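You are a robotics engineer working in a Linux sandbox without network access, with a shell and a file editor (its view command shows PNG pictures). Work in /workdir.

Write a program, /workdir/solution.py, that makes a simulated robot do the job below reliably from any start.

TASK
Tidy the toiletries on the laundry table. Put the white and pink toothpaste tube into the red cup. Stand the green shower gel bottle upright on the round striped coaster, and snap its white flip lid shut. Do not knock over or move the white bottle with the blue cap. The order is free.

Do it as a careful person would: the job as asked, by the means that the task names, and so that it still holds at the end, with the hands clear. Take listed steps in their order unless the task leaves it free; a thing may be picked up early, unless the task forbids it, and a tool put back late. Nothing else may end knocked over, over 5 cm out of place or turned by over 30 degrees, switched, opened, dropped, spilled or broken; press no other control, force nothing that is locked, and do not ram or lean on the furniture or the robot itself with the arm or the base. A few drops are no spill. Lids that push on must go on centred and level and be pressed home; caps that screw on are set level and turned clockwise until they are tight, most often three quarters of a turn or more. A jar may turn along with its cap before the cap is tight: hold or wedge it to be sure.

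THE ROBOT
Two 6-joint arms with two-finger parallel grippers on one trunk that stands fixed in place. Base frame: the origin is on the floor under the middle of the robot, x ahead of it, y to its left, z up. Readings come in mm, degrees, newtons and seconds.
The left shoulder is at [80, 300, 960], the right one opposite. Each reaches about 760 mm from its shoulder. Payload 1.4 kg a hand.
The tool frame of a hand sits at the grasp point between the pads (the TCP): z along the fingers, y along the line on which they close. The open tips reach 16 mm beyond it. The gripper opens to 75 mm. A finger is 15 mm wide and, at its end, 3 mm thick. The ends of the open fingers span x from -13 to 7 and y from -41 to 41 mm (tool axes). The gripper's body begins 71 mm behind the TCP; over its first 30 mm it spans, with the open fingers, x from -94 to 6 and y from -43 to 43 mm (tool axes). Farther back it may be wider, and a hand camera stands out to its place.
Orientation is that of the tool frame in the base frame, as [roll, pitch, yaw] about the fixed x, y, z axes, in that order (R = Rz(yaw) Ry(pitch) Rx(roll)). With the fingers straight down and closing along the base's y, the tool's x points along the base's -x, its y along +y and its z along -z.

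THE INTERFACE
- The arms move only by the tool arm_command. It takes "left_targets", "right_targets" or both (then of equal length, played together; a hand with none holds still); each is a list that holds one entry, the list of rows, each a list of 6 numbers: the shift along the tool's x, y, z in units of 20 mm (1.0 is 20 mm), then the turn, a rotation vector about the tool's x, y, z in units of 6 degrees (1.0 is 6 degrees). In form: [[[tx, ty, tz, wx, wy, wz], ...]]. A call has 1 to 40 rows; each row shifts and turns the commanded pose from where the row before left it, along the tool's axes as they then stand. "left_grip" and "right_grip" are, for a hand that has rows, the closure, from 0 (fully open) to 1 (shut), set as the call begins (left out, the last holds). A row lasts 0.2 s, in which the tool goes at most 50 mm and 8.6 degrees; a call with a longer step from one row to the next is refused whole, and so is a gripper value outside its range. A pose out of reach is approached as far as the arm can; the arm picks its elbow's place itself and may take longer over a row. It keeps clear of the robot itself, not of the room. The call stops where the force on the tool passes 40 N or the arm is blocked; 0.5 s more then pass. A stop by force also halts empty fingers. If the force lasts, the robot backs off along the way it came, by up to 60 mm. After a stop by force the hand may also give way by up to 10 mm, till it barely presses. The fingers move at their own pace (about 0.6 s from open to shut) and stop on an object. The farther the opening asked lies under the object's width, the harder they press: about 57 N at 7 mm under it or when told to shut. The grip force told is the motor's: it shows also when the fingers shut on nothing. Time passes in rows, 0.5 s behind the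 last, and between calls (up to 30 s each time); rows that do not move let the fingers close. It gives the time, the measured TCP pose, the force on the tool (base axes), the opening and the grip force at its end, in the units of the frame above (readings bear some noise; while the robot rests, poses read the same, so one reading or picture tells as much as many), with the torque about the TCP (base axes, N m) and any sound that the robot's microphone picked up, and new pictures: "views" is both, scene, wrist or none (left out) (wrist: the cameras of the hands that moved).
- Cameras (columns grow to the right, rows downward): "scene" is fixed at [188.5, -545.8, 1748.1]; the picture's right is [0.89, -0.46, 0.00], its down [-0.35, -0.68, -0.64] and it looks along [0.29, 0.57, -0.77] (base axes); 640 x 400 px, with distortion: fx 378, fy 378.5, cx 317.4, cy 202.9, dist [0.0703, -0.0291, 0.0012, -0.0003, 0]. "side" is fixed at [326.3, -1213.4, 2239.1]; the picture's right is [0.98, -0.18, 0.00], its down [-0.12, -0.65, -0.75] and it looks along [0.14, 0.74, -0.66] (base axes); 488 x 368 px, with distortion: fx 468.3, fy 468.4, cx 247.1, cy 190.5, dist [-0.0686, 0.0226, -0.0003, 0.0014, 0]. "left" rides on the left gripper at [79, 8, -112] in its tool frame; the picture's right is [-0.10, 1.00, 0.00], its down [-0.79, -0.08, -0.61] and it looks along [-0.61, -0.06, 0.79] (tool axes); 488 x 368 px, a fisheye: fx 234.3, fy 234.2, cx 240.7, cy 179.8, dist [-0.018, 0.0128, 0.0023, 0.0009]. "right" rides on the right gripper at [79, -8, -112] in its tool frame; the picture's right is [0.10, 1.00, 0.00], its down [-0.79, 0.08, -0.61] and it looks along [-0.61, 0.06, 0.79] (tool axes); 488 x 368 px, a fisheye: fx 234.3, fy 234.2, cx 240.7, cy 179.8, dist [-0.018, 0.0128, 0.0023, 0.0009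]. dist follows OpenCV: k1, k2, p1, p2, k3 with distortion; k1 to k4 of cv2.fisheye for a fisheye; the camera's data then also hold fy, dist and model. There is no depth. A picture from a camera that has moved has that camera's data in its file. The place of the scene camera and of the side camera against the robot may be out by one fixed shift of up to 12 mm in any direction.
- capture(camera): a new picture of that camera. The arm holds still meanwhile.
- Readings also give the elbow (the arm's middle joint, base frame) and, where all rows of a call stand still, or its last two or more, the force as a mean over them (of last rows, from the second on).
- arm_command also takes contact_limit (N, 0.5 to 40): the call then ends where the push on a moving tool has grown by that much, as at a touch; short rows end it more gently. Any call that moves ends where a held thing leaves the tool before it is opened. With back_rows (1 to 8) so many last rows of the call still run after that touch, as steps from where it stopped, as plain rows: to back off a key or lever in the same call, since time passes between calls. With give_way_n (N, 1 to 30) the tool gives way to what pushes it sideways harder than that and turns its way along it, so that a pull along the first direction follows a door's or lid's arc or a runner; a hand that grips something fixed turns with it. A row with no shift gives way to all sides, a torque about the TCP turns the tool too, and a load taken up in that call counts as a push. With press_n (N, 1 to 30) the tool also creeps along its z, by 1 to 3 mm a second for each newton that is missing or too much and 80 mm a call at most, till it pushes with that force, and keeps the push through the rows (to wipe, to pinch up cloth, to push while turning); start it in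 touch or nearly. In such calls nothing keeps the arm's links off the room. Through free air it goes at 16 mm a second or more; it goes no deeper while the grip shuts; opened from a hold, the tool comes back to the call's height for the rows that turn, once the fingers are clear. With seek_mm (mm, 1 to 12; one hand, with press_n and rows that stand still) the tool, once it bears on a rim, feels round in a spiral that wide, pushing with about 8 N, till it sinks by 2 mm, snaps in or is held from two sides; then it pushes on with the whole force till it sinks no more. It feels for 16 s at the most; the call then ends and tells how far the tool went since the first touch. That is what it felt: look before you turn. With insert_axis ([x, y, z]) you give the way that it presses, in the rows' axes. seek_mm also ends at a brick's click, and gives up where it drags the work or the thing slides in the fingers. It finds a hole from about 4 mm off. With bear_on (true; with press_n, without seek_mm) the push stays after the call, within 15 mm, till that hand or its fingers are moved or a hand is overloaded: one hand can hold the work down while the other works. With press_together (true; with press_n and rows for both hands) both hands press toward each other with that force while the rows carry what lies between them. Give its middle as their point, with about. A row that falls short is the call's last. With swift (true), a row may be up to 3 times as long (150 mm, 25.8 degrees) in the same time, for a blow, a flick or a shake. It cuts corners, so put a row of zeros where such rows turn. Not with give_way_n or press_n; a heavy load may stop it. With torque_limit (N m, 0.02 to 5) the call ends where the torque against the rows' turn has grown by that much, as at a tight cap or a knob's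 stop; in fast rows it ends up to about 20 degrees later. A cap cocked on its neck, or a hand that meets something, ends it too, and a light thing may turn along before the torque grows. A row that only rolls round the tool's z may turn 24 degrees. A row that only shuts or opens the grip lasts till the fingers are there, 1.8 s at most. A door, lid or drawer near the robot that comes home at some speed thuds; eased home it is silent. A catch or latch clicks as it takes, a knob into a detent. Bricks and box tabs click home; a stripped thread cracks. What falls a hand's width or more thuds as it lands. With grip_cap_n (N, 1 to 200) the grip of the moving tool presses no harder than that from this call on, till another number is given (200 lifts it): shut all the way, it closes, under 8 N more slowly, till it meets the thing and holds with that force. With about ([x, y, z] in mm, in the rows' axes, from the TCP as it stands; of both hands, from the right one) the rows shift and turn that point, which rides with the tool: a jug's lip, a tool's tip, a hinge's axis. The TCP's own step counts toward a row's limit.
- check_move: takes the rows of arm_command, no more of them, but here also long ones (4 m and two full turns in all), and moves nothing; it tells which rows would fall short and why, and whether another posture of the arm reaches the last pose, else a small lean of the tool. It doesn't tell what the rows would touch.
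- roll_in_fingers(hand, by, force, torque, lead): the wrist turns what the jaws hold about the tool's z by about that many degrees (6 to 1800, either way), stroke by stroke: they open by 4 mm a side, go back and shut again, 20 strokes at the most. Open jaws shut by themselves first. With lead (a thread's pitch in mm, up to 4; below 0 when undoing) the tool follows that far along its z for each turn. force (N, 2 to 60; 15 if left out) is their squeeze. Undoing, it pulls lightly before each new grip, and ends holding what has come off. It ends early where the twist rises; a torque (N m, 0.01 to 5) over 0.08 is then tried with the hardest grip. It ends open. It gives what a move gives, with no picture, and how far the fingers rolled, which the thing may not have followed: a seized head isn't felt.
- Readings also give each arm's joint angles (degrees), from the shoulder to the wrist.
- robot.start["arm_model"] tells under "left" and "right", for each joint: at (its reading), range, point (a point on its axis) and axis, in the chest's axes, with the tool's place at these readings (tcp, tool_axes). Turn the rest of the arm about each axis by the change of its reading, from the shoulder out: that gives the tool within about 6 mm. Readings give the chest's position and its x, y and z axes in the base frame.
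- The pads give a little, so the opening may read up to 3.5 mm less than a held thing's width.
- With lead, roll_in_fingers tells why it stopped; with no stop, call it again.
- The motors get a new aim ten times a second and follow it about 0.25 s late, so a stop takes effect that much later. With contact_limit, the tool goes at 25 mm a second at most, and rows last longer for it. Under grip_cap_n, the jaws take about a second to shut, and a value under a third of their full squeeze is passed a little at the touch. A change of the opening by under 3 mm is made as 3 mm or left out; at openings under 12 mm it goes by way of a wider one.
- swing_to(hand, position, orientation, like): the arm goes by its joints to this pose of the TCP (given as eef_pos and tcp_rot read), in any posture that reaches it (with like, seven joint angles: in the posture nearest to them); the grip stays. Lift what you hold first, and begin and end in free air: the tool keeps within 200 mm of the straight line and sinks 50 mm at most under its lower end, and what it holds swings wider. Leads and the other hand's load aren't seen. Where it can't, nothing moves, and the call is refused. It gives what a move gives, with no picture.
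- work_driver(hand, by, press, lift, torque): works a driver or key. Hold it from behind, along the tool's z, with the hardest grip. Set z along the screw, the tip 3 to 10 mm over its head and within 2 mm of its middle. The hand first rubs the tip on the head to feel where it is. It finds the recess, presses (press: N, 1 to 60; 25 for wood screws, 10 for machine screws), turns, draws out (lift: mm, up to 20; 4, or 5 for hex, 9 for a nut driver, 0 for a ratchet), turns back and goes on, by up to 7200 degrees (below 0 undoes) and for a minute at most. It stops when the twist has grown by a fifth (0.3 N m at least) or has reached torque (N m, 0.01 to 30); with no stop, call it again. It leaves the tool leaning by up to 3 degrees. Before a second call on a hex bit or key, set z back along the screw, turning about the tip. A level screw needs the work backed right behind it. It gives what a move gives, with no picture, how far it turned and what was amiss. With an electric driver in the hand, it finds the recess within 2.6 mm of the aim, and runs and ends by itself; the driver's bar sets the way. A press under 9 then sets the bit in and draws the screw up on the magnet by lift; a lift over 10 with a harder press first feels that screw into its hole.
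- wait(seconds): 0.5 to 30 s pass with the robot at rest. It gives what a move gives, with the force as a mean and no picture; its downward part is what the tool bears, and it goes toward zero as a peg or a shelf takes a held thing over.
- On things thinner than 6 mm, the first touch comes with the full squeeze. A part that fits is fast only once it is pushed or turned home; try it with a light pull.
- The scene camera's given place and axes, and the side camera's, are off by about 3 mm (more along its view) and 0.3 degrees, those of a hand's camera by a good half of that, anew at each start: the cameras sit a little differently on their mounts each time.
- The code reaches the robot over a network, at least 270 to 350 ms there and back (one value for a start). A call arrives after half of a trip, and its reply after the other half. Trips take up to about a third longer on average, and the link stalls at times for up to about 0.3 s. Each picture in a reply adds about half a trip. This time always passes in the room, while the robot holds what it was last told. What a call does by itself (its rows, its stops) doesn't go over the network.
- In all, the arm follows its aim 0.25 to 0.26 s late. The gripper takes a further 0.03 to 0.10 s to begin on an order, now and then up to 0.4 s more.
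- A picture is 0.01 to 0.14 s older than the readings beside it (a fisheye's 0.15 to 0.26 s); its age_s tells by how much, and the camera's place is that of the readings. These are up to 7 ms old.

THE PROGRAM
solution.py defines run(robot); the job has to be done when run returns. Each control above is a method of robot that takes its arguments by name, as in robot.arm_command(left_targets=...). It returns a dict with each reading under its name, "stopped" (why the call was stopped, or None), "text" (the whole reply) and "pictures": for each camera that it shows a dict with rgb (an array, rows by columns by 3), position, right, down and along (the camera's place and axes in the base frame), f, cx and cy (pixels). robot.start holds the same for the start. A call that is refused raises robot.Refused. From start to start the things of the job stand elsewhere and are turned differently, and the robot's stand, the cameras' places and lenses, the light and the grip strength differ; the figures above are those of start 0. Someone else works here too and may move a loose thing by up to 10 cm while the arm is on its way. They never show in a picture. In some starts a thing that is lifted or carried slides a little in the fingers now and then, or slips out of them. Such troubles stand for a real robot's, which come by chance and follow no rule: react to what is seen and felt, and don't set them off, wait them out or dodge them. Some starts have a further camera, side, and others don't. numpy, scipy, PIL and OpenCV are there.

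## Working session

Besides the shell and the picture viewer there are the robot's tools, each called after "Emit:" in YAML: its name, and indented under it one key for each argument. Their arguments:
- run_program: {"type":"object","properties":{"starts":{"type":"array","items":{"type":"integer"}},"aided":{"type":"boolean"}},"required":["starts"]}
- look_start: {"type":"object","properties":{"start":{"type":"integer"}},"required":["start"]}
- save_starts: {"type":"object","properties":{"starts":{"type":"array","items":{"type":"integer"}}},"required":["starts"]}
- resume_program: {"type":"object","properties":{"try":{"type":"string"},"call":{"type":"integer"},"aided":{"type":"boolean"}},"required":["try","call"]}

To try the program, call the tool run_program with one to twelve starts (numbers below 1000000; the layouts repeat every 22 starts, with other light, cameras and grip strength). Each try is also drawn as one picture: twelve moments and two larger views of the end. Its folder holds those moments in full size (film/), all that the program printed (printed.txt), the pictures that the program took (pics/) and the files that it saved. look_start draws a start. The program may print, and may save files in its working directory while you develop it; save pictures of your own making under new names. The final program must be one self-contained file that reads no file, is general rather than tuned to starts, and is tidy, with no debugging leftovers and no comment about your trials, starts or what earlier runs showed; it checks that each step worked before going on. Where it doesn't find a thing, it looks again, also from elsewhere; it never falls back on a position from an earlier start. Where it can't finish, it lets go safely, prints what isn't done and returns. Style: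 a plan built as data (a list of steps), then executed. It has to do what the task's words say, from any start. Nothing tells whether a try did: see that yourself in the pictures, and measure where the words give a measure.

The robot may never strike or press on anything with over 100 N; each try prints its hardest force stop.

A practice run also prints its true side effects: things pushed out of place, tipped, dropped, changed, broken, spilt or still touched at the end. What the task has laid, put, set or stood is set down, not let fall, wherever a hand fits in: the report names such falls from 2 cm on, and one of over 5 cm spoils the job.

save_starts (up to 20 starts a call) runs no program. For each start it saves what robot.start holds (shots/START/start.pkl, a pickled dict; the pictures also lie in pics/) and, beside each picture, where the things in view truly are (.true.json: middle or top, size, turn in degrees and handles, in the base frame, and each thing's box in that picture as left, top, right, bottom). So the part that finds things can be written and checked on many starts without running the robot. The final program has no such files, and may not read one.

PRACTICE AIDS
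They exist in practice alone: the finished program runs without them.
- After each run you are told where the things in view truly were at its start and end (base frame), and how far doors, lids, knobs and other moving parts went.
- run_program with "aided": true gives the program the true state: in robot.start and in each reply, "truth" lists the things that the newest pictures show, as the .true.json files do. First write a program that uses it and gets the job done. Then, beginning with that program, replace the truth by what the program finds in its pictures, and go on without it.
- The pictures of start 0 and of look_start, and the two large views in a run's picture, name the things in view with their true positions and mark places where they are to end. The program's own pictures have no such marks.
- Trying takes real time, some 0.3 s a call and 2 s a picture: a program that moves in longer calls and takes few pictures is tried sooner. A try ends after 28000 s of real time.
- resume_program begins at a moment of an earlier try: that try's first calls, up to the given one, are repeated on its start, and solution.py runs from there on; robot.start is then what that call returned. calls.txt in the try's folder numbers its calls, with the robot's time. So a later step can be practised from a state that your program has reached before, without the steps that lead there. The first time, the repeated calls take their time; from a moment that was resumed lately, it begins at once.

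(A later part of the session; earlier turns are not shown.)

```bash
cd /workdir && ls && wc -l src/*.py && cat mk.sh && cat src/1_base.py src/2_things.py
```

```text
cam.py
dev
ev.sh
last.sh
lg.sh
mk.sh
pics
runs
shots
solution.py
src
src_v1
start0
tab.py
viz
  119 src/1_base.py
  183 src/2_things.py
  161 src/3_view.py
  191 src/4_arm.py
  223 src/5_world.py
   95 src/6_ways.py
  160 src/7_choices.py
  155 src/8_work.py
   27 src/9_plan.py
 1314 total
#!/bin/bash
# mk.sh            -> final program;   mk.sh dev/x.py -> library + experiment
cd /workdir
if [ -z "$1" ]; then cat src/[1-9]*.py > solution.py; else cat src/[1-9]*.py dev/xlib.py "$1" > solution.py; fi
python3 -c "
s=open('solution.py').read().rstrip()+'\n'; open('solution.py','w').write(s); compile(s,'solution.py','exec')"
"""Tidy the toiletries: shut the gel bottle's lid, stand it on the coaster, put the tube in the cup.

The things are found by fitting their known shapes to the edges in all pictures at once; the
same fit tells how far the cameras and the arms' joints are off. Units: mm, degrees, newtons.
A pose is a 4 x 4 matrix in the base frame.
"""
import itertools
from collections import namedtuple

import cv2
import numpy as np
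from scipy.sparse.csgraph import dijkstra
from scipy.spatial.distance import cdist
from scipy.spatial.transform import Rotation

TABLE = 900.0                                   # height of the table top
UP = np.array([0.0, 0.0, 1.0])
RAD = np.pi / 180


class Trouble(Exception):
    """An attempt at a step didn't work; the step may be tried anew."""


# ---------------------------------------------------------------- geometry

def unit(v):
    return v / (np.linalg.norm(v, axis=-1, keepdims=True) + 1e-12)


def ramp(v, zero, one):
    return np.clip((v - zero) / (one - zero), 0, 1)


def turn(axes, degrees):
    return Rotation.from_euler(axes, degrees, degrees=True).as_matrix()


def pose(place=(0, 0, 0), axes=np.eye(3)):
    """A pose, or a stack of them."""
    place, axes = np.asarray(place, float), np.asarray(axes, float)
    T = np.zeros(np.broadcast_shapes(place.shape[:-1], axes.shape[:-2]) + (4, 4))
    T[..., :3, :3], T[..., :3, 3], T[..., 3, 3] = axes, place, 1
    return T


def inverse(T):
    back = np.swapaxes(T[..., :3, :3], -1, -2)
    return pose(-(back @ T[..., :3, 3:])[..., 0], back)


def apply(T, points):
    return np.asarray(points, float) @ T[:3, :3].T + T[:3, 3]


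def shifted(T, by):
    return pose(T[..., :3, 3] + by, T[..., :3, :3])


def backed(T, by):
    """T drawn back along its own z."""
    return shifted(T, -by * T[..., :3, 2])


def nudged(T, step):
    """T shifted by step[:3] and turned about its own origin by step[3:] (radians)."""
    return pose(T[:3, 3] + step[:3], Rotation.from_rotvec(step[3:]).as_matrix() @ T[:3, :3])


def difference(T, origin):
    """The step that nudges origin into T."""
    return np.r_[T[:3, 3] - origin[:3, 3],
                 Rotation.from_matrix(T[:3, :3] @ origin[:3, :3].T).as_rotvec()]


def apart(T, other):
    """Distance and angle between two poses."""
    step = difference(T, other)
    return np.linalg.norm(step[:3]), np.linalg.norm(step[3:]) / RAD


def effort(poses, others):
    """A length that stands for the shift and the turn between poses."""
    cosine = ((poses[..., :3, :3] * others[..., :3, :3]).sum((-1, -2)) - 1) / 2
    return np.hypot(np.linalg.norm(poses[..., :3, 3] - others[..., :3, 3], axis=-1),
                    150 * np.arccos(np.clip(cosine, -1, 1)))


def between(start, end, stride, swing):
    """Evenly spaced poses after start, up to and with end."""
    step, (far, angle) = difference(end, start), apart(end, start)
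    count = int(max(far / stride, angle / swing)) + 1
    part = np.arange(1, count + 1)[:, None] / count
    return pose(start[:3, 3] + part * step[:3],
                Rotation.from_rotvec(part * step[3:]).as_matrix() @ start[:3, :3])


def pointing(heading, dip):
    """Tool axes: fingers toward the heading, dipped below level, closing sideways."""
    a, d = np.broadcast_arrays(np.radians(heading), np.radians(dip))
    z = np.stack([np.cos(a) * np.cos(d), np.sin(a) * np.cos(d), -np.sin(d)], -1)
    y = np.stack([-np.sin(a), np.cos(a), 0 * a], -1)
    return np.stack([np.cross(y, z), y, z], -1)


def grid(*ranges):
    """All combinations of these values, as one flat array for each."""
    return [values.ravel() for values in np.meshgrid(*ranges, indexing="ij")]


def bearing(v):
    return np.degrees(np.arctan2(v[..., 1], v[..., 0]))


def spread(*sigmas):
    """Variances from three lengths and three angles."""
    return (np.array(sigmas, float) * [1, 1, 1, RAD, RAD, RAD]) ** 2


# ---------------------------------------------------------------- the things

WHITE, GREEN, RED, PINK, BLUE, DARK, TEAL, MOTLEY, STRIPED = range(9)


class Shape:
    """A body lofted through rings (height, half width, half depth), with painted patches.

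    A patch is (colour, from height, to height, from angle, to angle). MOTLEY and STRIPED faces
    show no edge that can be relied on.
    """

    def __init__(self, rings, colour, patches=(), power=2.0):
        self.rings, self.power = np.array(rings, float), power
        self.low, self.high, self.radius = rings[0][0], rings[-1][0], self.rings[:, 1:].max()
        marks = np.unique(np.r_[self.rings[:, 0], [z for p in patches for z in p[1:3]]])
        levels = [np.linspace(a, b, int((b - a) / 5) + 1, endpoint=False)
                  for a, b in zip(marks, marks[1:])]
        levels = np.concatenate([[self.low], *levels, [self.high, self.high]])
        angles = np.unique(np.r_[np.arange(0, 360, 7.5), [a % 360 for p in patches for a in p[3:]]])
        wide, deep = self.half(levels)
        wide[[0, -1]] = deep[[0, -1]] = 0
        c, s = np.cos(angles * RAD), np.sin(angles * RAD)
        r = (abs(c) ** power + abs(s) ** power) ** (-1 / power)
        here = np.stack([np.outer(wide, r * c), np.outer(deep, r * s), np.outer(levels, 1 + 0 * r)], -1)
        onward = np.roll(here, -1, 1)

        area = np.cross(onward[1:] - here[:-1], here[1:] - onward[:-1]).reshape(-1, 3) / 2
        self.area, self.normal = np.linalg.norm(area, axis=1), unit(area)
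        self.centre = ((here[1:] + here[:-1] + onward[1:] + onward[:-1]) / 4).reshape(-1, 3)
        self.colour = np.full(len(area), colour)
        around = np.tile(angles + np.diff(np.r_[angles, 360]) / 2, len(levels) - 1)
        for paint, z0, z1, a0, a1 in patches:
            within = (z0 <= self.centre[:, 2]) & (self.centre[:, 2] <= z1)
            self.colour[within & ((around - a0) % 360 < a1 - a0)] = paint

        faces = np.arange(len(area)).reshape(len(levels) - 1, -1)
        self.sides = (np.r_[faces[1:-1].ravel(), faces[:-1].ravel()],
                      np.r_[np.roll(faces, 1, 1)[1:-1].ravel(), faces[1:].ravel()])
        tails = np.concatenate([here[1:-2], here[1:-1]]).reshape(-1, 3)
        heads = np.concatenate([here[2:-1], onward[1:-1]]).reshape(-1, 3)
        self.middle, self.edge = (tails + heads) / 2, heads - tails
        self.skin = here[np.linspace(1, len(levels) - 2, len(levels) // 5 + 2).astype(int), ::6].reshape(-1, 3)

    def half(self, z):
        return (np.interp(z, self.rings[:, 0], self.rings[:, 1]),
                np.interp(z, self.rings[:, 0], self.rings[:, 2]))

    def outline(self, eye):
        """The edges that show from the eye: points, outward normals, inner colours, lengths."""
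        ray = unit(eye - self.middle)
        n1, n2 = (self.normal[side] for side in self.sides)
        c1, c2 = (self.colour[side] for side in self.sides)
        d1, d2 = (n1 * ray).sum(1), (n2 * ray).sum(1)
        rim = (d1 > 0) != (d2 > 0)
        border = (np.minimum(d1, d2) > 0.3) & (c1 != c2) & (np.maximum(c1, c2) < MOTLEY)
        first = np.where(rim, d1 > 0, c1 != WHITE)
        colour = np.where(first, c1, c2)
        k = np.flatnonzero((rim | border) & (colour < MOTLEY))
        across = np.cross(self.edge[k], ray[k])
        onward = self.centre[self.sides[1][k]] - self.centre[self.sides[0][k]]
        sign = np.sign((across * onward).sum(1)) * np.where(first[k], 1, -1)
        out = np.where(rim[k, None], abs(d2[k, None]) * n1[k] + abs(d1[k, None]) * n2[k],
                       across * sign[:, None])
        return self.middle[k], unit(out), colour[k], np.linalg.norm(across, axis=1)

    def hides(self, eye, points):
        """Which of the points lie behind or in this body, seen from the eye."""
        ray = eye - points + 1e-6
        flat = (ray[:, :2] ** 2).sum(1)
        nearest, half = -(points[:, :2] * ray[:, :2]).sum(1) / flat, self.radius / np.sqrt(flat)
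        ends = np.sort((np.array([[self.low], [self.high]]) - points[:, 2]) / ray[:, 2], axis=0)
        enter = np.maximum(np.maximum(nearest - half, ends[0]), 0)
        leave = np.minimum(np.minimum(nearest + half, ends[1]), 1)
        hidden = leave > enter
        along = np.linspace(enter[hidden], leave[hidden], 15, axis=1)
        p = points[hidden, None] + along[..., None] * ray[hidden, None]
        wide, deep = self.half(p[..., 2])
        hidden[hidden] = ((abs(p[..., 0]) / (wide + 0.5)) ** self.power
                          + (abs(p[..., 1]) / np.maximum(deep + 0.5, 3)) ** self.power < 1).any(1)
        return hidden

    def distance(self, points):
        x, y, z = np.moveaxis(points, -1, 0)
        wide, deep = self.half(z)
        side = np.hypot(np.maximum(abs(x) - wide + deep, 0), y) - deep
        end = np.maximum(self.low - z, z - self.high)
        return np.where((side > 0) & (end > 0), np.hypot(side, end), np.maximum(side, end))


SHAPES = {
    "gel": Shape([(0, 29.5, 17.5), (4, 33, 19.8), (21, 33.2, 21), (35, 33.4, 21.3), (50, 32.2, 20.7),
                  (65, 29.8, 19.2), (80, 31.2, 20.2), (95, 33.2, 20.5), (110, 33.5, 20.3),
                  (122, 32.6, 19.8), (131, 28.3, 17.2), (140, 23.7, 16.4), (148, 19.2, 16.4),
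                  (155, 15.8, 15.6), (163, 14.4, 14)],
                 GREEN, [(WHITE, 21, 95, 35, 145), (WHITE, 21, 95, 215, 325)], power=2.6),
    "collar": Shape([(161, 19.3, 19.3), (174.8, 19.3, 19.3)], WHITE),
    "lid": Shape([(175, 19, 19), (184.4, 19, 19)], WHITE),
    "tube": Shape([(0, 17.2, 17.2), (22, 17, 17), (38, 17.8, 17.8), (55, 18.6, 17.5), (70, 19.7, 16),
                   (85, 21.6, 13.3), (100, 23.3, 9.9), (120, 25.6, 4.5), (140, 27.4, 1.2),
                   (165, 27.9, 0.9)],
                  WHITE, [(PINK, 22, 38, 0, 360), (PINK, 160.7, 165, 0, 360),
                          (PINK, 38, 63, 196, 344), (MOTLEY, 63, 82, 196, 344),
                          (PINK, 38, 63, 78, 101), (MOTLEY, 63, 82, 78, 101)]),
    "cup": Shape([(0, 29, 29), (12, 32.8, 32.8), (25, 38.2, 38.2), (40, 39.4, 39.4),
                  (60, 39.8, 39.8), (89.5, 42.3, 42.3)], RED),
    "coaster": Shape([(0, 57.2, 57.2), (7.9, 57.2, 57.2), (8, 44, 44), (8.1, 26, 26)],
                     DARK, [(STRIPED, 8, 9, 0, 360)]),
    "cleaner": Shape([(0, 38, 38), (150, 38, 38), (180, 20, 20), (193, 17, 17)], MOTLEY),
    "cap": Shape([(191.7, 19.4, 19.4), (213.6, 19.4, 19.4)], BLUE),
}
COASTER_TOP, CUP_RIM = 8.0, 89.5
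HINGE = np.array([0, 19.5, 177.0])              # of the flip lid; its axis is the bottle's x


def circle(radius, height, colour, weight, count=8):
    return [(radius * np.cos(a), radius * np.sin(a), height, colour, weight / count)
            for a in np.arange(count) * 2 * np.pi / count]


# For each thing: its parts; clues (x, y, z, colour, weight) for finding it in a picture; the
# turns to try when it stands; and, if it can fall over, the height and slope of its lying axis.
KINDS = {
    "cup": dict(parts=["cup"], turns=[0],
                clues=circle(22, 25, RED, 0.5, 4) + circle(30, 75, RED, 0.5, 4)
                + circle(75, 45, RED, -1)),
    "cleaner": dict(parts=["cleaner", "cap"], turns=[0],
                    clues=circle(8, 203, BLUE, 0.8, 4) + circle(50, 203, BLUE, -0.8, 4)
                    + [(0, 0, 150, WHITE, 0.2)]),
    "bottle": dict(parts=["gel", "collar", "lid"], turns=range(0, 180, 45), lying=(21, 0),
                   weight=2.5, middle=75, squeeze=45,
                   clues=[(0, 0, z, GREEN, 0.25) for z in (2, 110, 128, 145)]
                   + [(0, 0, z, GREEN, -0.5) for z in (-45, 200)]),
    "coaster": dict(parts=["coaster"], turns=[0],
                    clues=circle(15, 8, STRIPED, 0.3, 4) + circle(38, 8, STRIPED, 0.7, 12)
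                    + circle(80, 0, STRIPED, -1, 12)),
    "tube": dict(parts=["tube"], turns=range(0, 360, 45), lying=(18, 6),
                 weight=1.0, middle=55, squeeze=14,
                 clues=circle(10, 30, PINK, 0.8, 4) + [(0, 0, 163, PINK, 0.3)]
                 + [(0, 0, z, WHITE, 0.1) for z in (105, 135)]
                 + [(0, 0, z, PINK, -0.3) for z in (-25, 110)]),
}


class Thing:
    def __init__(self, name):
        self.name, self.kind = name, KINDS[name]
        self.pose = None                        # of the middle of its foot, z along its axis
        self.lid = None                         # the lid's angle, once it has been seen
        self.seen = False                       # whether the last look found it

    @property
    def place(self):
        return self.pose[:3, 3]

    @property
    def lean(self):
        return np.degrees(np.arccos(np.clip(self.pose[2, 2], -1, 1)))

    def parts(self):
        for part in self.kind["parts"]:
            if part != "lid":
                yield SHAPES[part], self.pose
            elif self.lid is not None:
                yield SHAPES[part], self.pose @ pose(HINGE, turn("x", -self.lid)) @ pose(-HINGE)

    def skin(self):
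        """Points spread over its surface, in its own frame."""
        return np.concatenate([apply(inverse(self.pose) @ T, shape.skin) for shape, T in self.parts()])

    def distance(self, points):
        return np.min([shape.distance(apply(inverse(T), points)) for shape, T in self.parts()], 0)

    def postures(self):
        """The ways in which it can rest on the table, at x = y = 0, in groups that look alike."""
        yield [pose(TABLE * UP, turn("z", yaw)) for yaw in self.kind["turns"]]
        if "lying" in self.kind:
            height, slope = self.kind["lying"]
            for yaw in range(0, 360, 20):
                yield [pose((TABLE + height) * UP, turn("zxz", [roll, 90 + slope, yaw]))
                       for roll in (0, 180)]
```

```bash
cd /workdir && cat src/4_arm.py
```

```text
# ---------------------------------------------------------------- the arms

BASES = {"left": np.array([60.0, 300, 960]), "right": np.array([60.0, -300, 960])}
SHOULDER, UPPER_ARM, FOREARM, WRIST_LINK = 20.0, 264.0, 252.2, 74.0
ELBOW_BEND = 13.76 * RAD                        # the elbow's reading when the arm is straight
WRIST_TO_TCP = np.array([44.0, 0, 166.4])
JOINT_RANGES = np.array([[-100, -88, 21.5, -87.5, -87.5, -117], [100, 118, 175, 87.5, 87.5, 117]]) * RAD
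STIFFNESS = np.array([80, 80, 80, 10, 10, 10]) * 1000.0         # of the joints, N mm a radian
MOST_WIND_UP = 16 * RAD                         # beyond this a joint counts as blocked
LINK_RADIUS = 40.0
FRICTION = 0.3 * RAD                            # a joint stops about this short of its command
FULLY_OPEN = 75.0
FINGERTIP = np.array([6.0, 0, 16])              # the lowest edge of the shut fingers
FINGER_FLANK = np.array([7.0, 0, 2])            # a point on their flat underside

# Balls (x, y, z, radius) that cover a finger (y counted from its pad) and the rest of the hand.
FINGER_BALLS = np.array([(-3, 2, 9, 9), (-6, 6, -8, 11), (-7, 11, -28, 13), (-28, 9, -28, 12),
                         (-8, 16, -52, 15), (-35, 16, -52, 15), (-60, 15, -55, 15), (-82, 15, -58, 14)])
HAND_BALLS = np.array([(x, y, -88, 22) for x in (-14, -44, -74) for y in (-23, 23)]
                      + [(-44, 0, z, 34) for z in (-125, -165, -205)]
                      + [(20, 0, -125, 12), (50, 0, -125, 12), (87, 0, -124, 23)])


def joint_angles(side, T):
    """Joint angles (radians) for poses of the tool, and how much reach is left over."""
    wrist = T[..., :3, 3] - T[..., :3, :3] @ WRIST_TO_TCP - BASES[side]
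    x, z = T[..., :3, 0], T[..., :3, 2]
    ahead = unit(wrist * [1, 1, 0])
    sideways = np.arcsin(np.clip((z * np.cross(UP, ahead)).sum(-1), -1, 1))
    pitch = (np.arctan2((z * ahead).sum(-1), z[..., 2]) + np.pi / 3) % (2 * np.pi) - np.pi / 3
    out = (wrist * ahead).sum(-1) - SHOULDER - WRIST_LINK * np.sin(pitch)
    high = wrist[..., 2] - WRIST_LINK * np.cos(pitch)
    far = np.hypot(out, high)

    def corner(a, b, opposite):
        return np.arccos(np.clip((a * a + b * b - opposite ** 2) / (2 * a * b), -1, 1))

    shoulder = np.arctan2(out, high) - corner(UPPER_ARM, far, FOREARM)
    elbow = np.pi - corner(UPPER_ARM, FOREARM, far) + ELBOW_BEND
    unrolled = ahead * np.cos(pitch)[..., None] - UP * np.sin(pitch)[..., None]
    roll = np.arctan2((x * np.cross(z, unrolled)).sum(-1), (x * unrolled).sum(-1))
    angles = [bearing(ahead) * RAD, shoulder, elbow, pitch - shoulder - elbow, sideways, roll]
    return np.stack(angles, -1), UPPER_ARM + FOREARM - far


def skeleton(side, angles):
    """For joint angles: a point on each joint's axis, the axes, and the tool's pose."""
    heading, shoulder, elbow, nod, sideways, roll = np.moveaxis(angles, -1, 0)[..., None]
    ahead = np.concatenate([np.cos(heading), np.sin(heading), 0 * heading], -1)
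    across = np.cross(UP, ahead)

    def along(pitch):
        return ahead * np.sin(pitch) + UP * np.cos(pitch)

    pitch = shoulder + elbow + nod
    points = list(itertools.accumulate([
        BASES[side] + 0 * ahead, SHOULDER * ahead, UPPER_ARM * along(shoulder),
        FOREARM * along(shoulder + elbow - ELBOW_BEND), WRIST_LINK * along(pitch), 0 * ahead]))
    z = along(pitch) * np.cos(sideways) + across * np.sin(sideways)
    unrolled = along(pitch + np.pi / 2)
    x = unrolled * np.cos(roll) + np.cross(z, unrolled) * np.sin(roll)
    axes = np.stack([x, np.cross(z, x), z], -1)
    return (np.stack(points, -2), np.stack([UP + 0 * z, across, across, across, -unrolled, z], -2),
            pose(points[-1] + axes @ WRIST_TO_TCP, axes))


def links(points):
    """Middles of balls along the upper arm and the forearm."""
    part = np.linspace(0, 1, 6)[:, None]
    return np.concatenate([points[..., i, None, :] * (1 - part) + points[..., i + 1, None, :] * part
                           for i in (1, 2)], -2)


def levers(side, T, point):
    """The torque on each joint for each newton that this point of the tool lifts."""
    points, axes, _ = skeleton(side, joint_angles(side, T)[0])
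    place = T[..., :3, :3] @ point + T[..., :3, 3]
    return np.cross(axes, place[..., None, :] - points)[..., 2]


class Arm:
    """One arm. Its poses are true ones: the readings with the estimated errors taken out."""

    def __init__(self, robot, side):
        self.robot, self.side, self.base = robot, side, BASES[side]
        self.home = pose(self.base + [200, 0, 170], pointing(-self.base[1] / 15, 50))
        self.offsets = np.zeros(6)              # true joint angles less their readings
        self.rest = np.zeros(6)                 # what the offsets left unexplained at the last look
        self.held, self.grip = None, None       # the thing in the hand and its pose in the tool
        self.lift = 0.0                         # upward force that the command is set to exert
        self.clicks = 0
        self.take(robot.start)
        self.command = self.reading             # the pose that the arm was last told to take
        self.mount = inverse(self.reading) @ View(robot.start["pictures"][side], None).told

    def take(self, reply):
        self.reply = reply
        self.reading = pose(reply[self.side + "_eef_pos"], turn("xyz", reply[self.side + "_tcp_rot"]))
        self.opening = reply[self.side + "_opening"]
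        self.clicks += "click" in str(reply.get("heard"))

    def model(self):
        return skeleton(self.side, joint_angles(self.side, self.reading)[0] + self.offsets)

    @property
    def pose(self):
        return nudged(self.model()[2], self.rest)

    def angles_for(self, T, lift=0.0):
        """The joint angles to ask for so that the tool truly comes to T, exerting this lift.

        The joints are springs: they have to be wound up by the torque that they are to give.
        """
        point = FINGERTIP if self.held is None else apply(self.grip, self.held.kind["middle"] * UP)
        T = pose(T[..., :3, 3] - self.rest[:3], Rotation.from_rotvec(-self.rest[3:]).as_matrix() @ T[..., :3, :3])
        return joint_angles(self.side, T)[0] - self.offsets + lift * levers(self.side, T, point) / STIFFNESS

    def leeway(self, T, lift=0.0):
        """For poses of the tool: the least room left in reach (mm) and in the joints (degrees)."""
        angles = self.angles_for(T, lift)
        room = np.minimum(angles - JOINT_RANGES[0], JOINT_RANGES[1] - angles) / RAD
        return np.minimum(joint_angles(self.side, T)[1], room.min(-1))

    def balls(self, T, opening):
        """Middles and radii of balls that cover fingers, hand and arm, for poses of the tool."""
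        finger = FINGER_BALLS + [0, opening / 2, 0, 0]
        hand = np.concatenate([finger, finger * [1, -1, 1, 1], HAND_BALLS])
        points, axes, _ = skeleton(self.side, joint_angles(self.side, T)[0])
        motor = points[..., 4:5, :] + 68 * axes[..., 4:5, :]
        middles = np.concatenate([hand[:, :3] @ np.swapaxes(T[..., :3, :3], -1, -2) + T[..., None, :3, 3],
                                  motor, links(points)], -2)
        return middles, np.r_[hand[:, 3], np.full(middles.shape[-2] - len(hand), LINK_RADIUS)]

    def send(self, way, stride=25.0, lift=None, trim=None, **options):
        """Sends the tool through these poses, while the lift changes evenly to a new one.

        Gives the reason if the move ended early.
        """
        poses = [self.pose]
        for goal in way:
            poses += list(between(poses[-1], goal, stride, stride / 4))
        lift = self.lift if lift is None else lift
        poses += [poses[-1]] * (int(abs(lift - self.lift) / 2) + 2 - len(poses))
        lifts = np.linspace(self.lift, lift, len(poses))[:, None]
        angles = self.angles_for(np.array(poses), lifts)
        if trim is None:
            trim = np.clip(angles[-1] - angles[max(len(angles) - 3, 0)], -FRICTION, FRICTION)
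        self.lift = lift
        return self.play(skeleton(self.side, np.clip(angles[1:] + trim, *JOINT_RANGES))[2], **options)

    def play(self, aims, still=1, opening=None, **options):
        """Leads the command through these poses, in rows; gives the reason if that ended early."""
        poses = [self.command]
        for aim in aims:
            poses += list(between(poses[-1], aim, 45, 8))
        poses = np.array(poses + [poses[-1]] * still)
        steps = inverse(poses[:-1]) @ poses[1:]
        twists = Rotation.from_matrix(steps[:, :3, :3]).as_rotvec(degrees=True)
        rows = np.c_[steps[:, :3, 3] / 20, twists / 6].round(6).tolist()
        if opening is not None:
            options[self.side + "_grip"] = float(np.clip(1 - opening / FULLY_OPEN, 0, 1))
        for first in range(0, len(rows), 40):
            reply = self.robot.arm_command(**{self.side + "_targets": [rows[first:first + 40]]}, **options)
            self.take(reply)
            if reply["stopped"]:
                self.command, self.lift = self.reading, 0.0
                return reply["stopped"]
            if "out of reach" in reply["text"]:
                self.command = skeleton(self.side, self.angles_for(self.pose, self.lift))[2]
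                return "a pose is out of reach"
        self.command = poses[-1]
        return None

    def move(self, way, **options):
        stopped = self.send(way, **options)
        if stopped:
            raise Trouble(f"the {self.side} arm stopped: {stopped}")

    def settle(self, goal, within=2.0):
        """Takes out what friction has left between the tool, in free air, and its goal."""
        for _ in range(3):
            if effort(self.pose, goal) > within:
                lag = self.angles_for(goal) - self.angles_for(self.pose)
                told = joint_angles(self.side, self.command)[0] - self.angles_for(goal, self.lift)
                self.move([goal], trim=np.clip(told + 0.8 * lag, -4 * FRICTION, 4 * FRICTION))

    def fingers(self, opening, **options):
        """Opens or shuts the fingers while the arm stands still."""
        self.play([], still=5, opening=opening, **options)
```

```bash
cd /workdir && cat src/3_view.py src/5_world.py
```

```text
# ---------------------------------------------------------------- pictures

TELLING = (GREEN, RED, PINK, BLUE, STRIPED)      # colours that tell a thing from its surroundings


class View:
    """One picture, sorted into colours, with the camera that took it."""

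    def __init__(self, picture, links):
        self.lens, self.links = picture, links
        axes = np.column_stack([picture[k] for k in ("right", "down", "along")])
        self.told = pose(picture["position"], Rotation.from_matrix(axes).as_matrix())
        self.pose = self.told

        rgb = np.asarray(picture["rgb"], np.float32)
        some = rgb[::3, ::3].reshape(-1, 3)
        light = some.mean(1)
        pale = (np.ptp(some, axis=1) < 0.35 * some.max(1)) & (light >= np.percentile(light, 55))
        white = np.median(some[pale], 0) if pale.any() else np.float32(180)
        self.rgb = cv2.GaussianBlur(rgb / white, (0, 0), 0.6)
        top = self.rgb.max(-1)
        r, g, b = np.moveaxis(self.rgb, -1, 0) / (top + 0.06)
        vivid = np.ptp(self.rgb, axis=-1) / (top + 0.06)
        green, blue = ramp(g - np.maximum(r, b), 0.15, 0.35), ramp(b - np.maximum(r, g), 0.15, 0.35)
        self.colours = {
            WHITE: ramp(top, 0.3, 0.42) * ramp(vivid, 0.25, 0.12),
            GREEN: green,
            RED: ramp(r - g, 0.35, 0.5) * ramp(b - g, 0.08, 0.02),
            PINK: ramp(r - g, 0.08, 0.2) * ramp(r - g, 0.62, 0.52)
            * ramp((b - g + 0.02) / (abs(r - g) + 0.05), -0.1, 0.2),
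            BLUE: blue,
            DARK: ramp(top, 0.55, 0.35) * (1 - np.maximum(green, blue)),
            TEAL: ramp(np.minimum(g, b) - r, 0.15, 0.3) * ramp(abs(g - b), 0.3, 0.15),
            STRIPED: np.maximum(self.stripes(2.5), self.stripes(6)),
        }
        self.blind = ramp(top, 0.33, 0.25) * ramp(vivid, 0.45, 0.3)      # the black hands

    def stripes(self, blur):
        """Where the picture is full of contrast and, on the whole, of a warm brown."""
        mean = cv2.GaussianBlur(self.rgb, (0, 0), blur)
        top = mean.max(-1) + 0.06
        r, g, b = np.moveaxis(mean, -1, 0) / top
        contrast = cv2.GaussianBlur(np.linalg.norm(self.rgb - mean, axis=-1), (0, 0), blur) / top
        return (ramp(abs(r - g - 0.21), 0.14, 0.08) * ramp(abs(g - b - 0.17), 0.13, 0.07)
                * ramp(contrast, 0.08, 0.13))

    @property
    def eye(self):
        return self.pose[:3, 3]

    def pixels(self, points):
        x, y, z = np.moveaxis((points - self.eye) @ self.pose[:3, :3], -1, 0)
        k = self.lens["dist"]
        if self.lens["model"] == "fisheye":
            r = np.hypot(x, y) + 1e-9
            angle = np.arctan2(r, z)
            gain = angle * np.polyval([k[3], k[2], k[1], k[0], 1], angle ** 2) / r
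            u, v, outside = x * gain, y * gain, angle > 1.1
        else:
            x, y = x / np.maximum(z, 1), y / np.maximum(z, 1)
            r2 = x * x + y * y
            gain = np.polyval([k[4], k[1], k[0], 1], r2)
            u = x * gain + 2 * k[2] * x * y + k[3] * (r2 + 2 * x * x)
            v = y * gain + 2 * k[3] * x * y + k[2] * (r2 + 2 * y * y)
            outside = r2 > 1.6
        uv = np.stack([self.lens["f"] * u + self.lens["cx"], self.lens["fy"] * v + self.lens["cy"]], -1)
        return np.where(outside[..., None], -99, uv).astype(np.float32)

    @staticmethod
    def read(image, pixels, outside=0):
        return cv2.remap(image, pixels[..., 0], pixels[..., 1], cv2.INTER_LINEAR, borderValue=outside)

    def pixel_size(self, points):
        return np.linalg.norm(points - self.eye, axis=-1) / self.lens["f"]

    def shows(self, points, things=(), own=None):
        """Which of the points lie in the picture, hidden neither by the things nor by an arm."""
        uv = self.pixels(points)
        free = ((uv > 1) & (uv < np.array(self.rgb.shape[1::-1]) - 2)).all(1)
        ray = points - self.eye
        along = np.clip((self.links - self.eye) @ ray.T / (ray ** 2).sum(1), 0, 1)
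        miss = np.linalg.norm(self.eye + along[..., None] * ray - self.links[:, None], axis=-1)
        free &= (miss > LINK_RADIUS).all(0)
        for shape, T in (part for thing in things for part in thing.parts()):
            if shape is not own and free.any():
                back = inverse(T)
                free[free] = ~shape.hides(apply(back, self.eye), apply(back, points[free]))
        return free

    def edges(self, thing, things, reach, only=None):
        """Looks for the thing's edges within reach pixels of where its pose puts them.

        Gives the points, their outward normals, and for each: by how many pixels the picture's
        edge lies farther out, how sure that is, and its length in pixels as far as it shows.
        """
        found = []
        for shape, T in thing.parts():
            if only in (None, shape):
                points, out, colour, length = shape.outline(apply(inverse(T), self.eye))
                points, out = apply(T, points), out @ T[:3, :3].T
                keep = (colour != WHITE) | (reach <= 4)
                keep[keep] = self.shows(points[keep], things, shape)
                found.append((points[keep], out[keep], colour[keep], length[keep]))
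        points, out, colour, length = map(np.concatenate, zip(*found))
        if not len(points):
            return points, out, length, length, length
        size = self.pixel_size(points)
        ladder = np.arange(-reach - 2, reach + 2.1, 0.5)
        uv = self.pixels(points[:, None] + ladder[:, None] * (out * size[:, None])[:, None])
        rgb, blind = self.read(self.rgb, uv), self.read(self.blind, uv, 1)
        own = np.zeros_like(blind)
        for c in np.unique(colour):
            own[colour == c] = self.read(self.colours[c], uv[colour == c])

        white = (colour == WHITE)[:, None]
        step = np.linalg.norm(rgb[:, 5:-3] - rgb[:, 3:-5], axis=-1)
        sure = (np.maximum(own[:, 1:-7], own[:, 2:-6])
                * np.where(white, 1, 1 - np.minimum(own[:, 7:-1], own[:, 8:]))
                * (1 - np.maximum(blind[:, 7:-1], blind[:, 8:]))
                * np.where(white, 0.6 * ramp(step, 0.012, 0.07), ramp(step, 0.03, 0.12)))
        sure = sure[:, 1:-1] * (step[:, 1:-1] >= step[:, :-2]) * (step[:, 1:-1] > step[:, 2:])
        ladder, n = ladder[5:-5], np.arange(len(points))
        best = np.argmax(sure * np.sqrt(step[:, 1:-1]) / (1 + (1.5 * ladder / reach) ** 2), 1)
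        a, b, c = (step[n, best + i] for i in range(3))
        off = ladder[best] + 0.25 * np.clip((a - c) / np.minimum(a - 2 * b + c, -1e-9), -1, 1)
        shown = 1 - blind[:, blind.shape[1] // 2 + 3]
        return points, out, off, sure[n, best], length / size * shown

    def match(self, thing, things, only=None):
        """Pixels of the thing's outline that the picture bears out, and all that should show."""
        points, _, off, sure, length = self.edges(thing, things, 3, only)
        slack = np.hypot(0.8, 1.0 / self.pixel_size(points))
        return np.array([(length * sure * np.exp(-0.5 * (off / slack) ** 2)).sum(), length.sum()])

    def colour_match(self, thing, things):
        """Pixels of the thing's coloured faces that have their colour, and all that should show."""
        sums = np.zeros(2)
        for shape, T in thing.parts():
            facing = (shape.normal * unit(apply(inverse(T), self.eye) - shape.centre)).sum(1)
            k = np.flatnonzero((facing > 0.3) & np.isin(shape.colour, TELLING))[::3]
            k = k[self.shows(apply(T, shape.centre[k]), things, shape)]
            if len(k):
                points = apply(T, shape.centre[k])
                uv = self.pixels(points)[None]
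                area = 3 * shape.area[k] * facing[k] / self.pixel_size(points) ** 2
                area = area * (1 - self.read(self.blind, uv, 1)[0])
                sums += area @ self.read(self.colours[shape.colour[k[0]]], uv)[0], area.sum()
        return sums


def edge_equations(view, thing, things, reach):
    """What the view says about the thing: normal equations over the steps of both poses."""
    points, out, off, sure, length = view.edges(thing, things, reach)
    size = view.pixel_size(points)
    weight = (sure * np.minimum(length, 6) / 12 / (0.5 ** 2 + (0.5 / size) ** 2)
              / (1 + (off / (0.3 * reach)) ** 2) * min(1, (4 / reach) ** 2))
    slope = np.c_[out, np.cross(points - thing.place, out),
                  -out, -np.cross(points - view.eye, out)] / size[:, None]
    return slope.T @ (slope * weight[:, None]), slope.T @ (weight * off)


# ---------------------------------------------------------------- what is where

STANDS = spread(40, 40, 0.5, 0.3, 0.3, 40)      # how freely a thing that rests is first fitted
LOOSE = spread(25, 25, 6, 10, 10, 25)           # the same for one that lies or leans
HELD = spread(6, 6, 8, 5, 5, 8)
WANDER = spread(1, 1, 0, 0, 0, 1.5)             # doubt added to a resting thing at each look
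ARM_REST = spread(2, 2, 2, 0.45, 0.45, 0.45)    # error of a hand that joint offsets don't explain
SEARCH_GRID = np.stack(np.meshgrid(np.arange(280, 1020, 6.0), np.arange(-640, 560, 6.0), [0.0]), -1)[:, :, 0]


class FixedCamera:
    def __init__(self, name, picture):
        self.name, self.pose = name, View(picture, None).told


class World:
    """A Kalman filter over the poses of the things and fixed cameras and the arms' joint offsets."""

    def __init__(self, robot):
        self.robot = robot
        self.arms = {side: Arm(robot, side) for side in BASES}
        self.things = {name: Thing(name) for name in KINDS}
        self.cameras = [FixedCamera(name, picture) for name, picture in robot.start["pictures"].items()
                        if name not in BASES]
        nodes = [*self.cameras, *self.arms.values(), *self.things.values()]
        self.slot = {node: np.arange(6) + 6 * i for i, node in enumerate(nodes)}
        self.doubt = np.eye(6 * len(nodes))
        self.moved = np.zeros(6 * len(nodes))   # how far the present look has shifted the estimates
        for camera in self.cameras:
            self.forget(camera, spread(3.5, 3.5, 3.5, 0.35, 0.35, 0.35))
        for one, other in itertools.product(self.cameras, repeat=2):
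            self.doubt[self.slot[one][:3], self.slot[other][:3]] += 6.0 ** 2
        for arm in self.arms.values():
            self.forget(arm, (np.array([2, 3, 3, 3.5, 3, 3.5]) * RAD) ** 2)
        self.views = {}

    def forget(self, node, variances):
        k = self.slot[node]
        self.doubt[k, :] = self.doubt[:, k] = self.moved[k] = 0
        self.doubt[k, k] = variances

    @property
    def known(self):
        return [thing for thing in self.things.values() if thing.pose is not None]

    def holder(self, thing):
        return next((arm for arm in self.arms.values() if arm.held is thing), None)

    def look(self, *arms, pictures=None):
        """Takes in new pictures from the fixed cameras and from the hands of these arms."""
        sources = {**{camera.name: camera for camera in self.cameras}, **{arm.side: arm for arm in arms}}
        pictures = pictures or {name: self.robot.capture(camera=name)["pictures"][name] for name in sources}
        hiding = np.concatenate([links(arm.model()[0]) for arm in self.arms.values()])
        self.views = {}
        for name, source in sources.items():
            view = self.views[source] = View(pictures[name], hiding)
            if source in arms:
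                source.reading = view.told @ inverse(source.mount)
            view.pose = source.pose @ source.mount if source in arms else source.pose

        for thing in self.known:
            arm = self.holder(thing)
            if arm:
                thing.pose = arm.pose @ arm.grip
                self.forget(thing, HELD)
            else:
                self.doubt[self.slot[thing], self.slot[thing]] += WANDER
        for arm in arms:
            if self.doubt[self.slot[arm][5], self.slot[arm][5]] > (2 * RAD) ** 2:
                self.align(arm)
        self.fuse((8, 6, 4, 3))
        found = [self.search(thing) for thing in self.things.values()
                 if thing.pose is None or self.holder(thing) or self.verdict(thing) < 0]
        self.doubt, self.moved = self.fuse((6, 4, 3, 3) if any(found) else (3,)), 0 * self.moved
        for thing in self.known:
            thing.seen = self.verdict(thing) > 0
            arm = self.holder(thing)
            if arm:
                arm.grip = inverse(arm.pose) @ thing.pose
        if self.things["bottle"].seen and self.things["bottle"].lid != 0:
            self.read_lid(self.things["bottle"])

    def match(self, thing, only=None):
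        return sum(view.match(thing, self.known, only) for view in self.views.values())

    def merit(self, thing):
        """How much more speaks for the thing's pose than against it, in pixels of outline."""
        good, shown = self.match(thing)
        return good - 0.25 * shown

    def verdict(self, thing):
        """1 if the pictures bear out the thing's pose, -1 if they deny it, 0 if they don't show it."""
        good, shown = self.match(thing)
        right, area = sum(view.colour_match(thing, self.known) for view in self.views.values())
        if shown < 25:
            return 0
        return 1 if good > 0.3 * shown and right >= 0.45 * area - 5 else -1

    def fit(self, thing, start, freedom, reaches):
        """Fits the thing alone, from this pose; gives its merit there."""
        thing.pose = start
        for reach in reaches:
            H, g = np.diag(1 / freedom), -difference(thing.pose, start) / freedom
            for view in self.views.values():
                more_H, more_g = edge_equations(view, thing, self.known, reach)
                H, g = H + more_H[:6, :6], g + more_g[:6]
            thing.pose = nudged(thing.pose, np.linalg.solve(H, g))
        return self.merit(thing)

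    def search(self, thing):
        """Searches for a thing that isn't where it was thought to be; tells whether it was found."""
        before, tried = thing.pose, []
        least = -np.inf if before is None else self.merit(thing) + 10
        for start, freedom in [*self.near_guesses(thing), *self.table_guesses(thing)]:
            merit = self.fit(thing, start, freedom, (12, 8, 5, 4, 3))
            if merit > least and self.verdict(thing) > 0:
                tried.append((merit, thing.pose, freedom))
        thing.pose = before
        if tried:
            _, thing.pose, freedom = max(tried, key=lambda t: t[0])
            self.forget(thing, freedom)
        return bool(tried)

    def near_guesses(self, thing):
        """Poses into which the thing may have slid in the hand, or settled in the cup."""
        arm, cup = self.holder(thing), self.things["cup"]
        if arm:
            for slide, swing in itertools.product((0, 12, 24, 36), (0, -12, 12)):
                yield shifted(arm.pose @ pose(axes=turn("y", swing)) @ arm.grip, -slide * UP), HELD
        elif thing.name == "tube" and thing.pose is not None and cup.pose is not None:
            yaw = bearing(thing.pose[:3, 1]) - 90
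            for toward, lean in [(0, 0), *((toward, 16) for toward in range(0, 360, 60))]:
                foot = turn("z", toward) @ [-lean / 2, 0, 5 + lean / 4]
                yield pose(cup.place + foot, turn("zyz", [yaw - toward, lean, toward])), HELD

    def table_guesses(self, thing):
        """Poses on the table at which the thing's colours best agree with the pictures."""
        if self.holder(thing):
            return
        colours = {view: {c: cv2.blur(view.colours[c], (3, 3)) for c in view.colours}
                   for view in self.views.values()}
        peaks = []
        for n, group in enumerate(thing.postures()):
            if n and thing.pose is None and any(value > 0.75 for value, *_ in peaks):
                break
            score = np.zeros(SEARCH_GRID.shape[:2], np.float32)
            for view in colours:
                score = np.maximum(score, 0.7 * score + 0.3 * (here := sum(
                    weight * view.read(colours[view][colour], view.pixels(SEARCH_GRID + apply(group[0], spot)))
                    for *spot, colour, weight in thing.kind["clues"])))
                score = np.maximum(score, here)
            for _ in range(1 if n else 4):
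                at = np.unravel_index(score.argmax(), score.shape)
                peaks.append((score[at] + (0 if n else 0.15), SEARCH_GRID[at], group, LOOSE if n else STANDS))
                score[np.linalg.norm(SEARCH_GRID - SEARCH_GRID[at], axis=-1) < 45] = 0
        peaks.sort(key=lambda peak: -peak[0])
        for value, place, group, freedom in peaks[:5]:
            if value > max(0.3, 0.5 * peaks[0][0]):
                yield from ((self.supported(thing, shifted(T, place)), freedom) for T in group)

    def supported(self, thing, T):
        """A pose on the table, raised if the coaster is under it."""
        coaster = self.things["coaster"]
        if thing is coaster or coaster.pose is None or np.hypot(*(T[:2, 3] - coaster.place[:2])) > 45:
            return T
        return shifted(T, COASTER_TOP * UP)

    def align(self, arm):
        """Roughly finds the joint offsets of an arm whose camera may still be degrees off."""
        view, freedom, tried = self.views[arm], spread(8, 8, 8, 4, 4, 4), []
        told = view.pose
        for x, y in ((0, 0), (4, 0), (-4, 0), (0, 4), (0, -4)):
            view.pose = told @ pose(axes=turn("xy", [x, y]))
            for reach in (24, 20, 14, 10, 6, 4, 3):
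                H, g = np.diag(1 / freedom), -difference(view.pose, told) / freedom
                for thing in self.known:
                    more_H, more_g = edge_equations(view, thing, self.known, reach)
                    H, g = H + more_H[6:, 6:], g + more_g[6:]
                view.pose = nudged(view.pose, np.linalg.solve(H, g))
            tried.append((sum(view.match(thing, self.known)[0] for thing in self.known), view.pose))
        view.pose = max(tried, key=lambda t: t[0])[1]

    def fuse(self, reaches):
        """Fits all poses and offsets to the views together; gives the doubt that is then left."""
        size = len(self.doubt)
        arms = [source for source in self.views if isinstance(source, Arm)]
        slot = {**self.slot, **{view: self.slot[source] for source, view in self.views.items()},
                **{self.views[arm]: size + 6 * i + np.arange(6) for i, arm in enumerate(arms)}}
        prior = np.linalg.inv(self.doubt)
        for reach in reaches:
            H, g = np.zeros((size + 6 * len(arms),) * 2), np.zeros(size + 6 * len(arms))
            H[:size, :size], g[:size] = prior, -prior @ self.moved
            for view, thing in itertools.product(self.views.values(), self.known):
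                k = np.r_[slot[thing], slot[view]]
                more_H, more_g = edge_equations(view, thing, self.known, reach)
                H[np.ix_(k, k)] += more_H
                g[k] += more_g
            for arm in arms:
                view, (points, axes, tool) = self.views[arm], arm.model()
                k = np.r_[slot[arm], slot[view]]
                slope = np.c_[np.r_[np.cross(axes, view.eye - points).T, axes.T], -np.eye(6)]
                H[np.ix_(k, k)] += slope.T @ (slope / ARM_REST[:, None])
                g[k] += slope.T @ (difference(view.pose, tool @ arm.mount) / ARM_REST)
            step = np.linalg.solve(H, g)
            self.moved += step[:size]
            for node in [*self.cameras, *self.known, *self.views.values()]:
                node.pose = nudged(node.pose, step[slot[node]])
            for arm in self.arms.values():
                arm.offsets = arm.offsets + step[slot[arm]]
        for arm in arms:
            arm.rest = difference(self.views[arm].pose @ inverse(arm.mount), arm.model()[2])
        return np.linalg.inv(H)[:size, :size]

    def read_lid(self, bottle):
        """Finds on which side the lid is hinged and how far it is open."""
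        first, tried = bottle.pose, []
        for flip, angle in itertools.product((0, 180), range(5, 125, 5)):
            bottle.pose, bottle.lid = first @ pose(axes=turn("z", flip)), angle
            good, shown = self.match(bottle, SHAPES["lid"])
            tried.append((good - 0.2 * shown, bottle.pose, angle, flip))
        _, bottle.pose, bottle.lid, _ = max(tried, key=lambda t: t[0])
```

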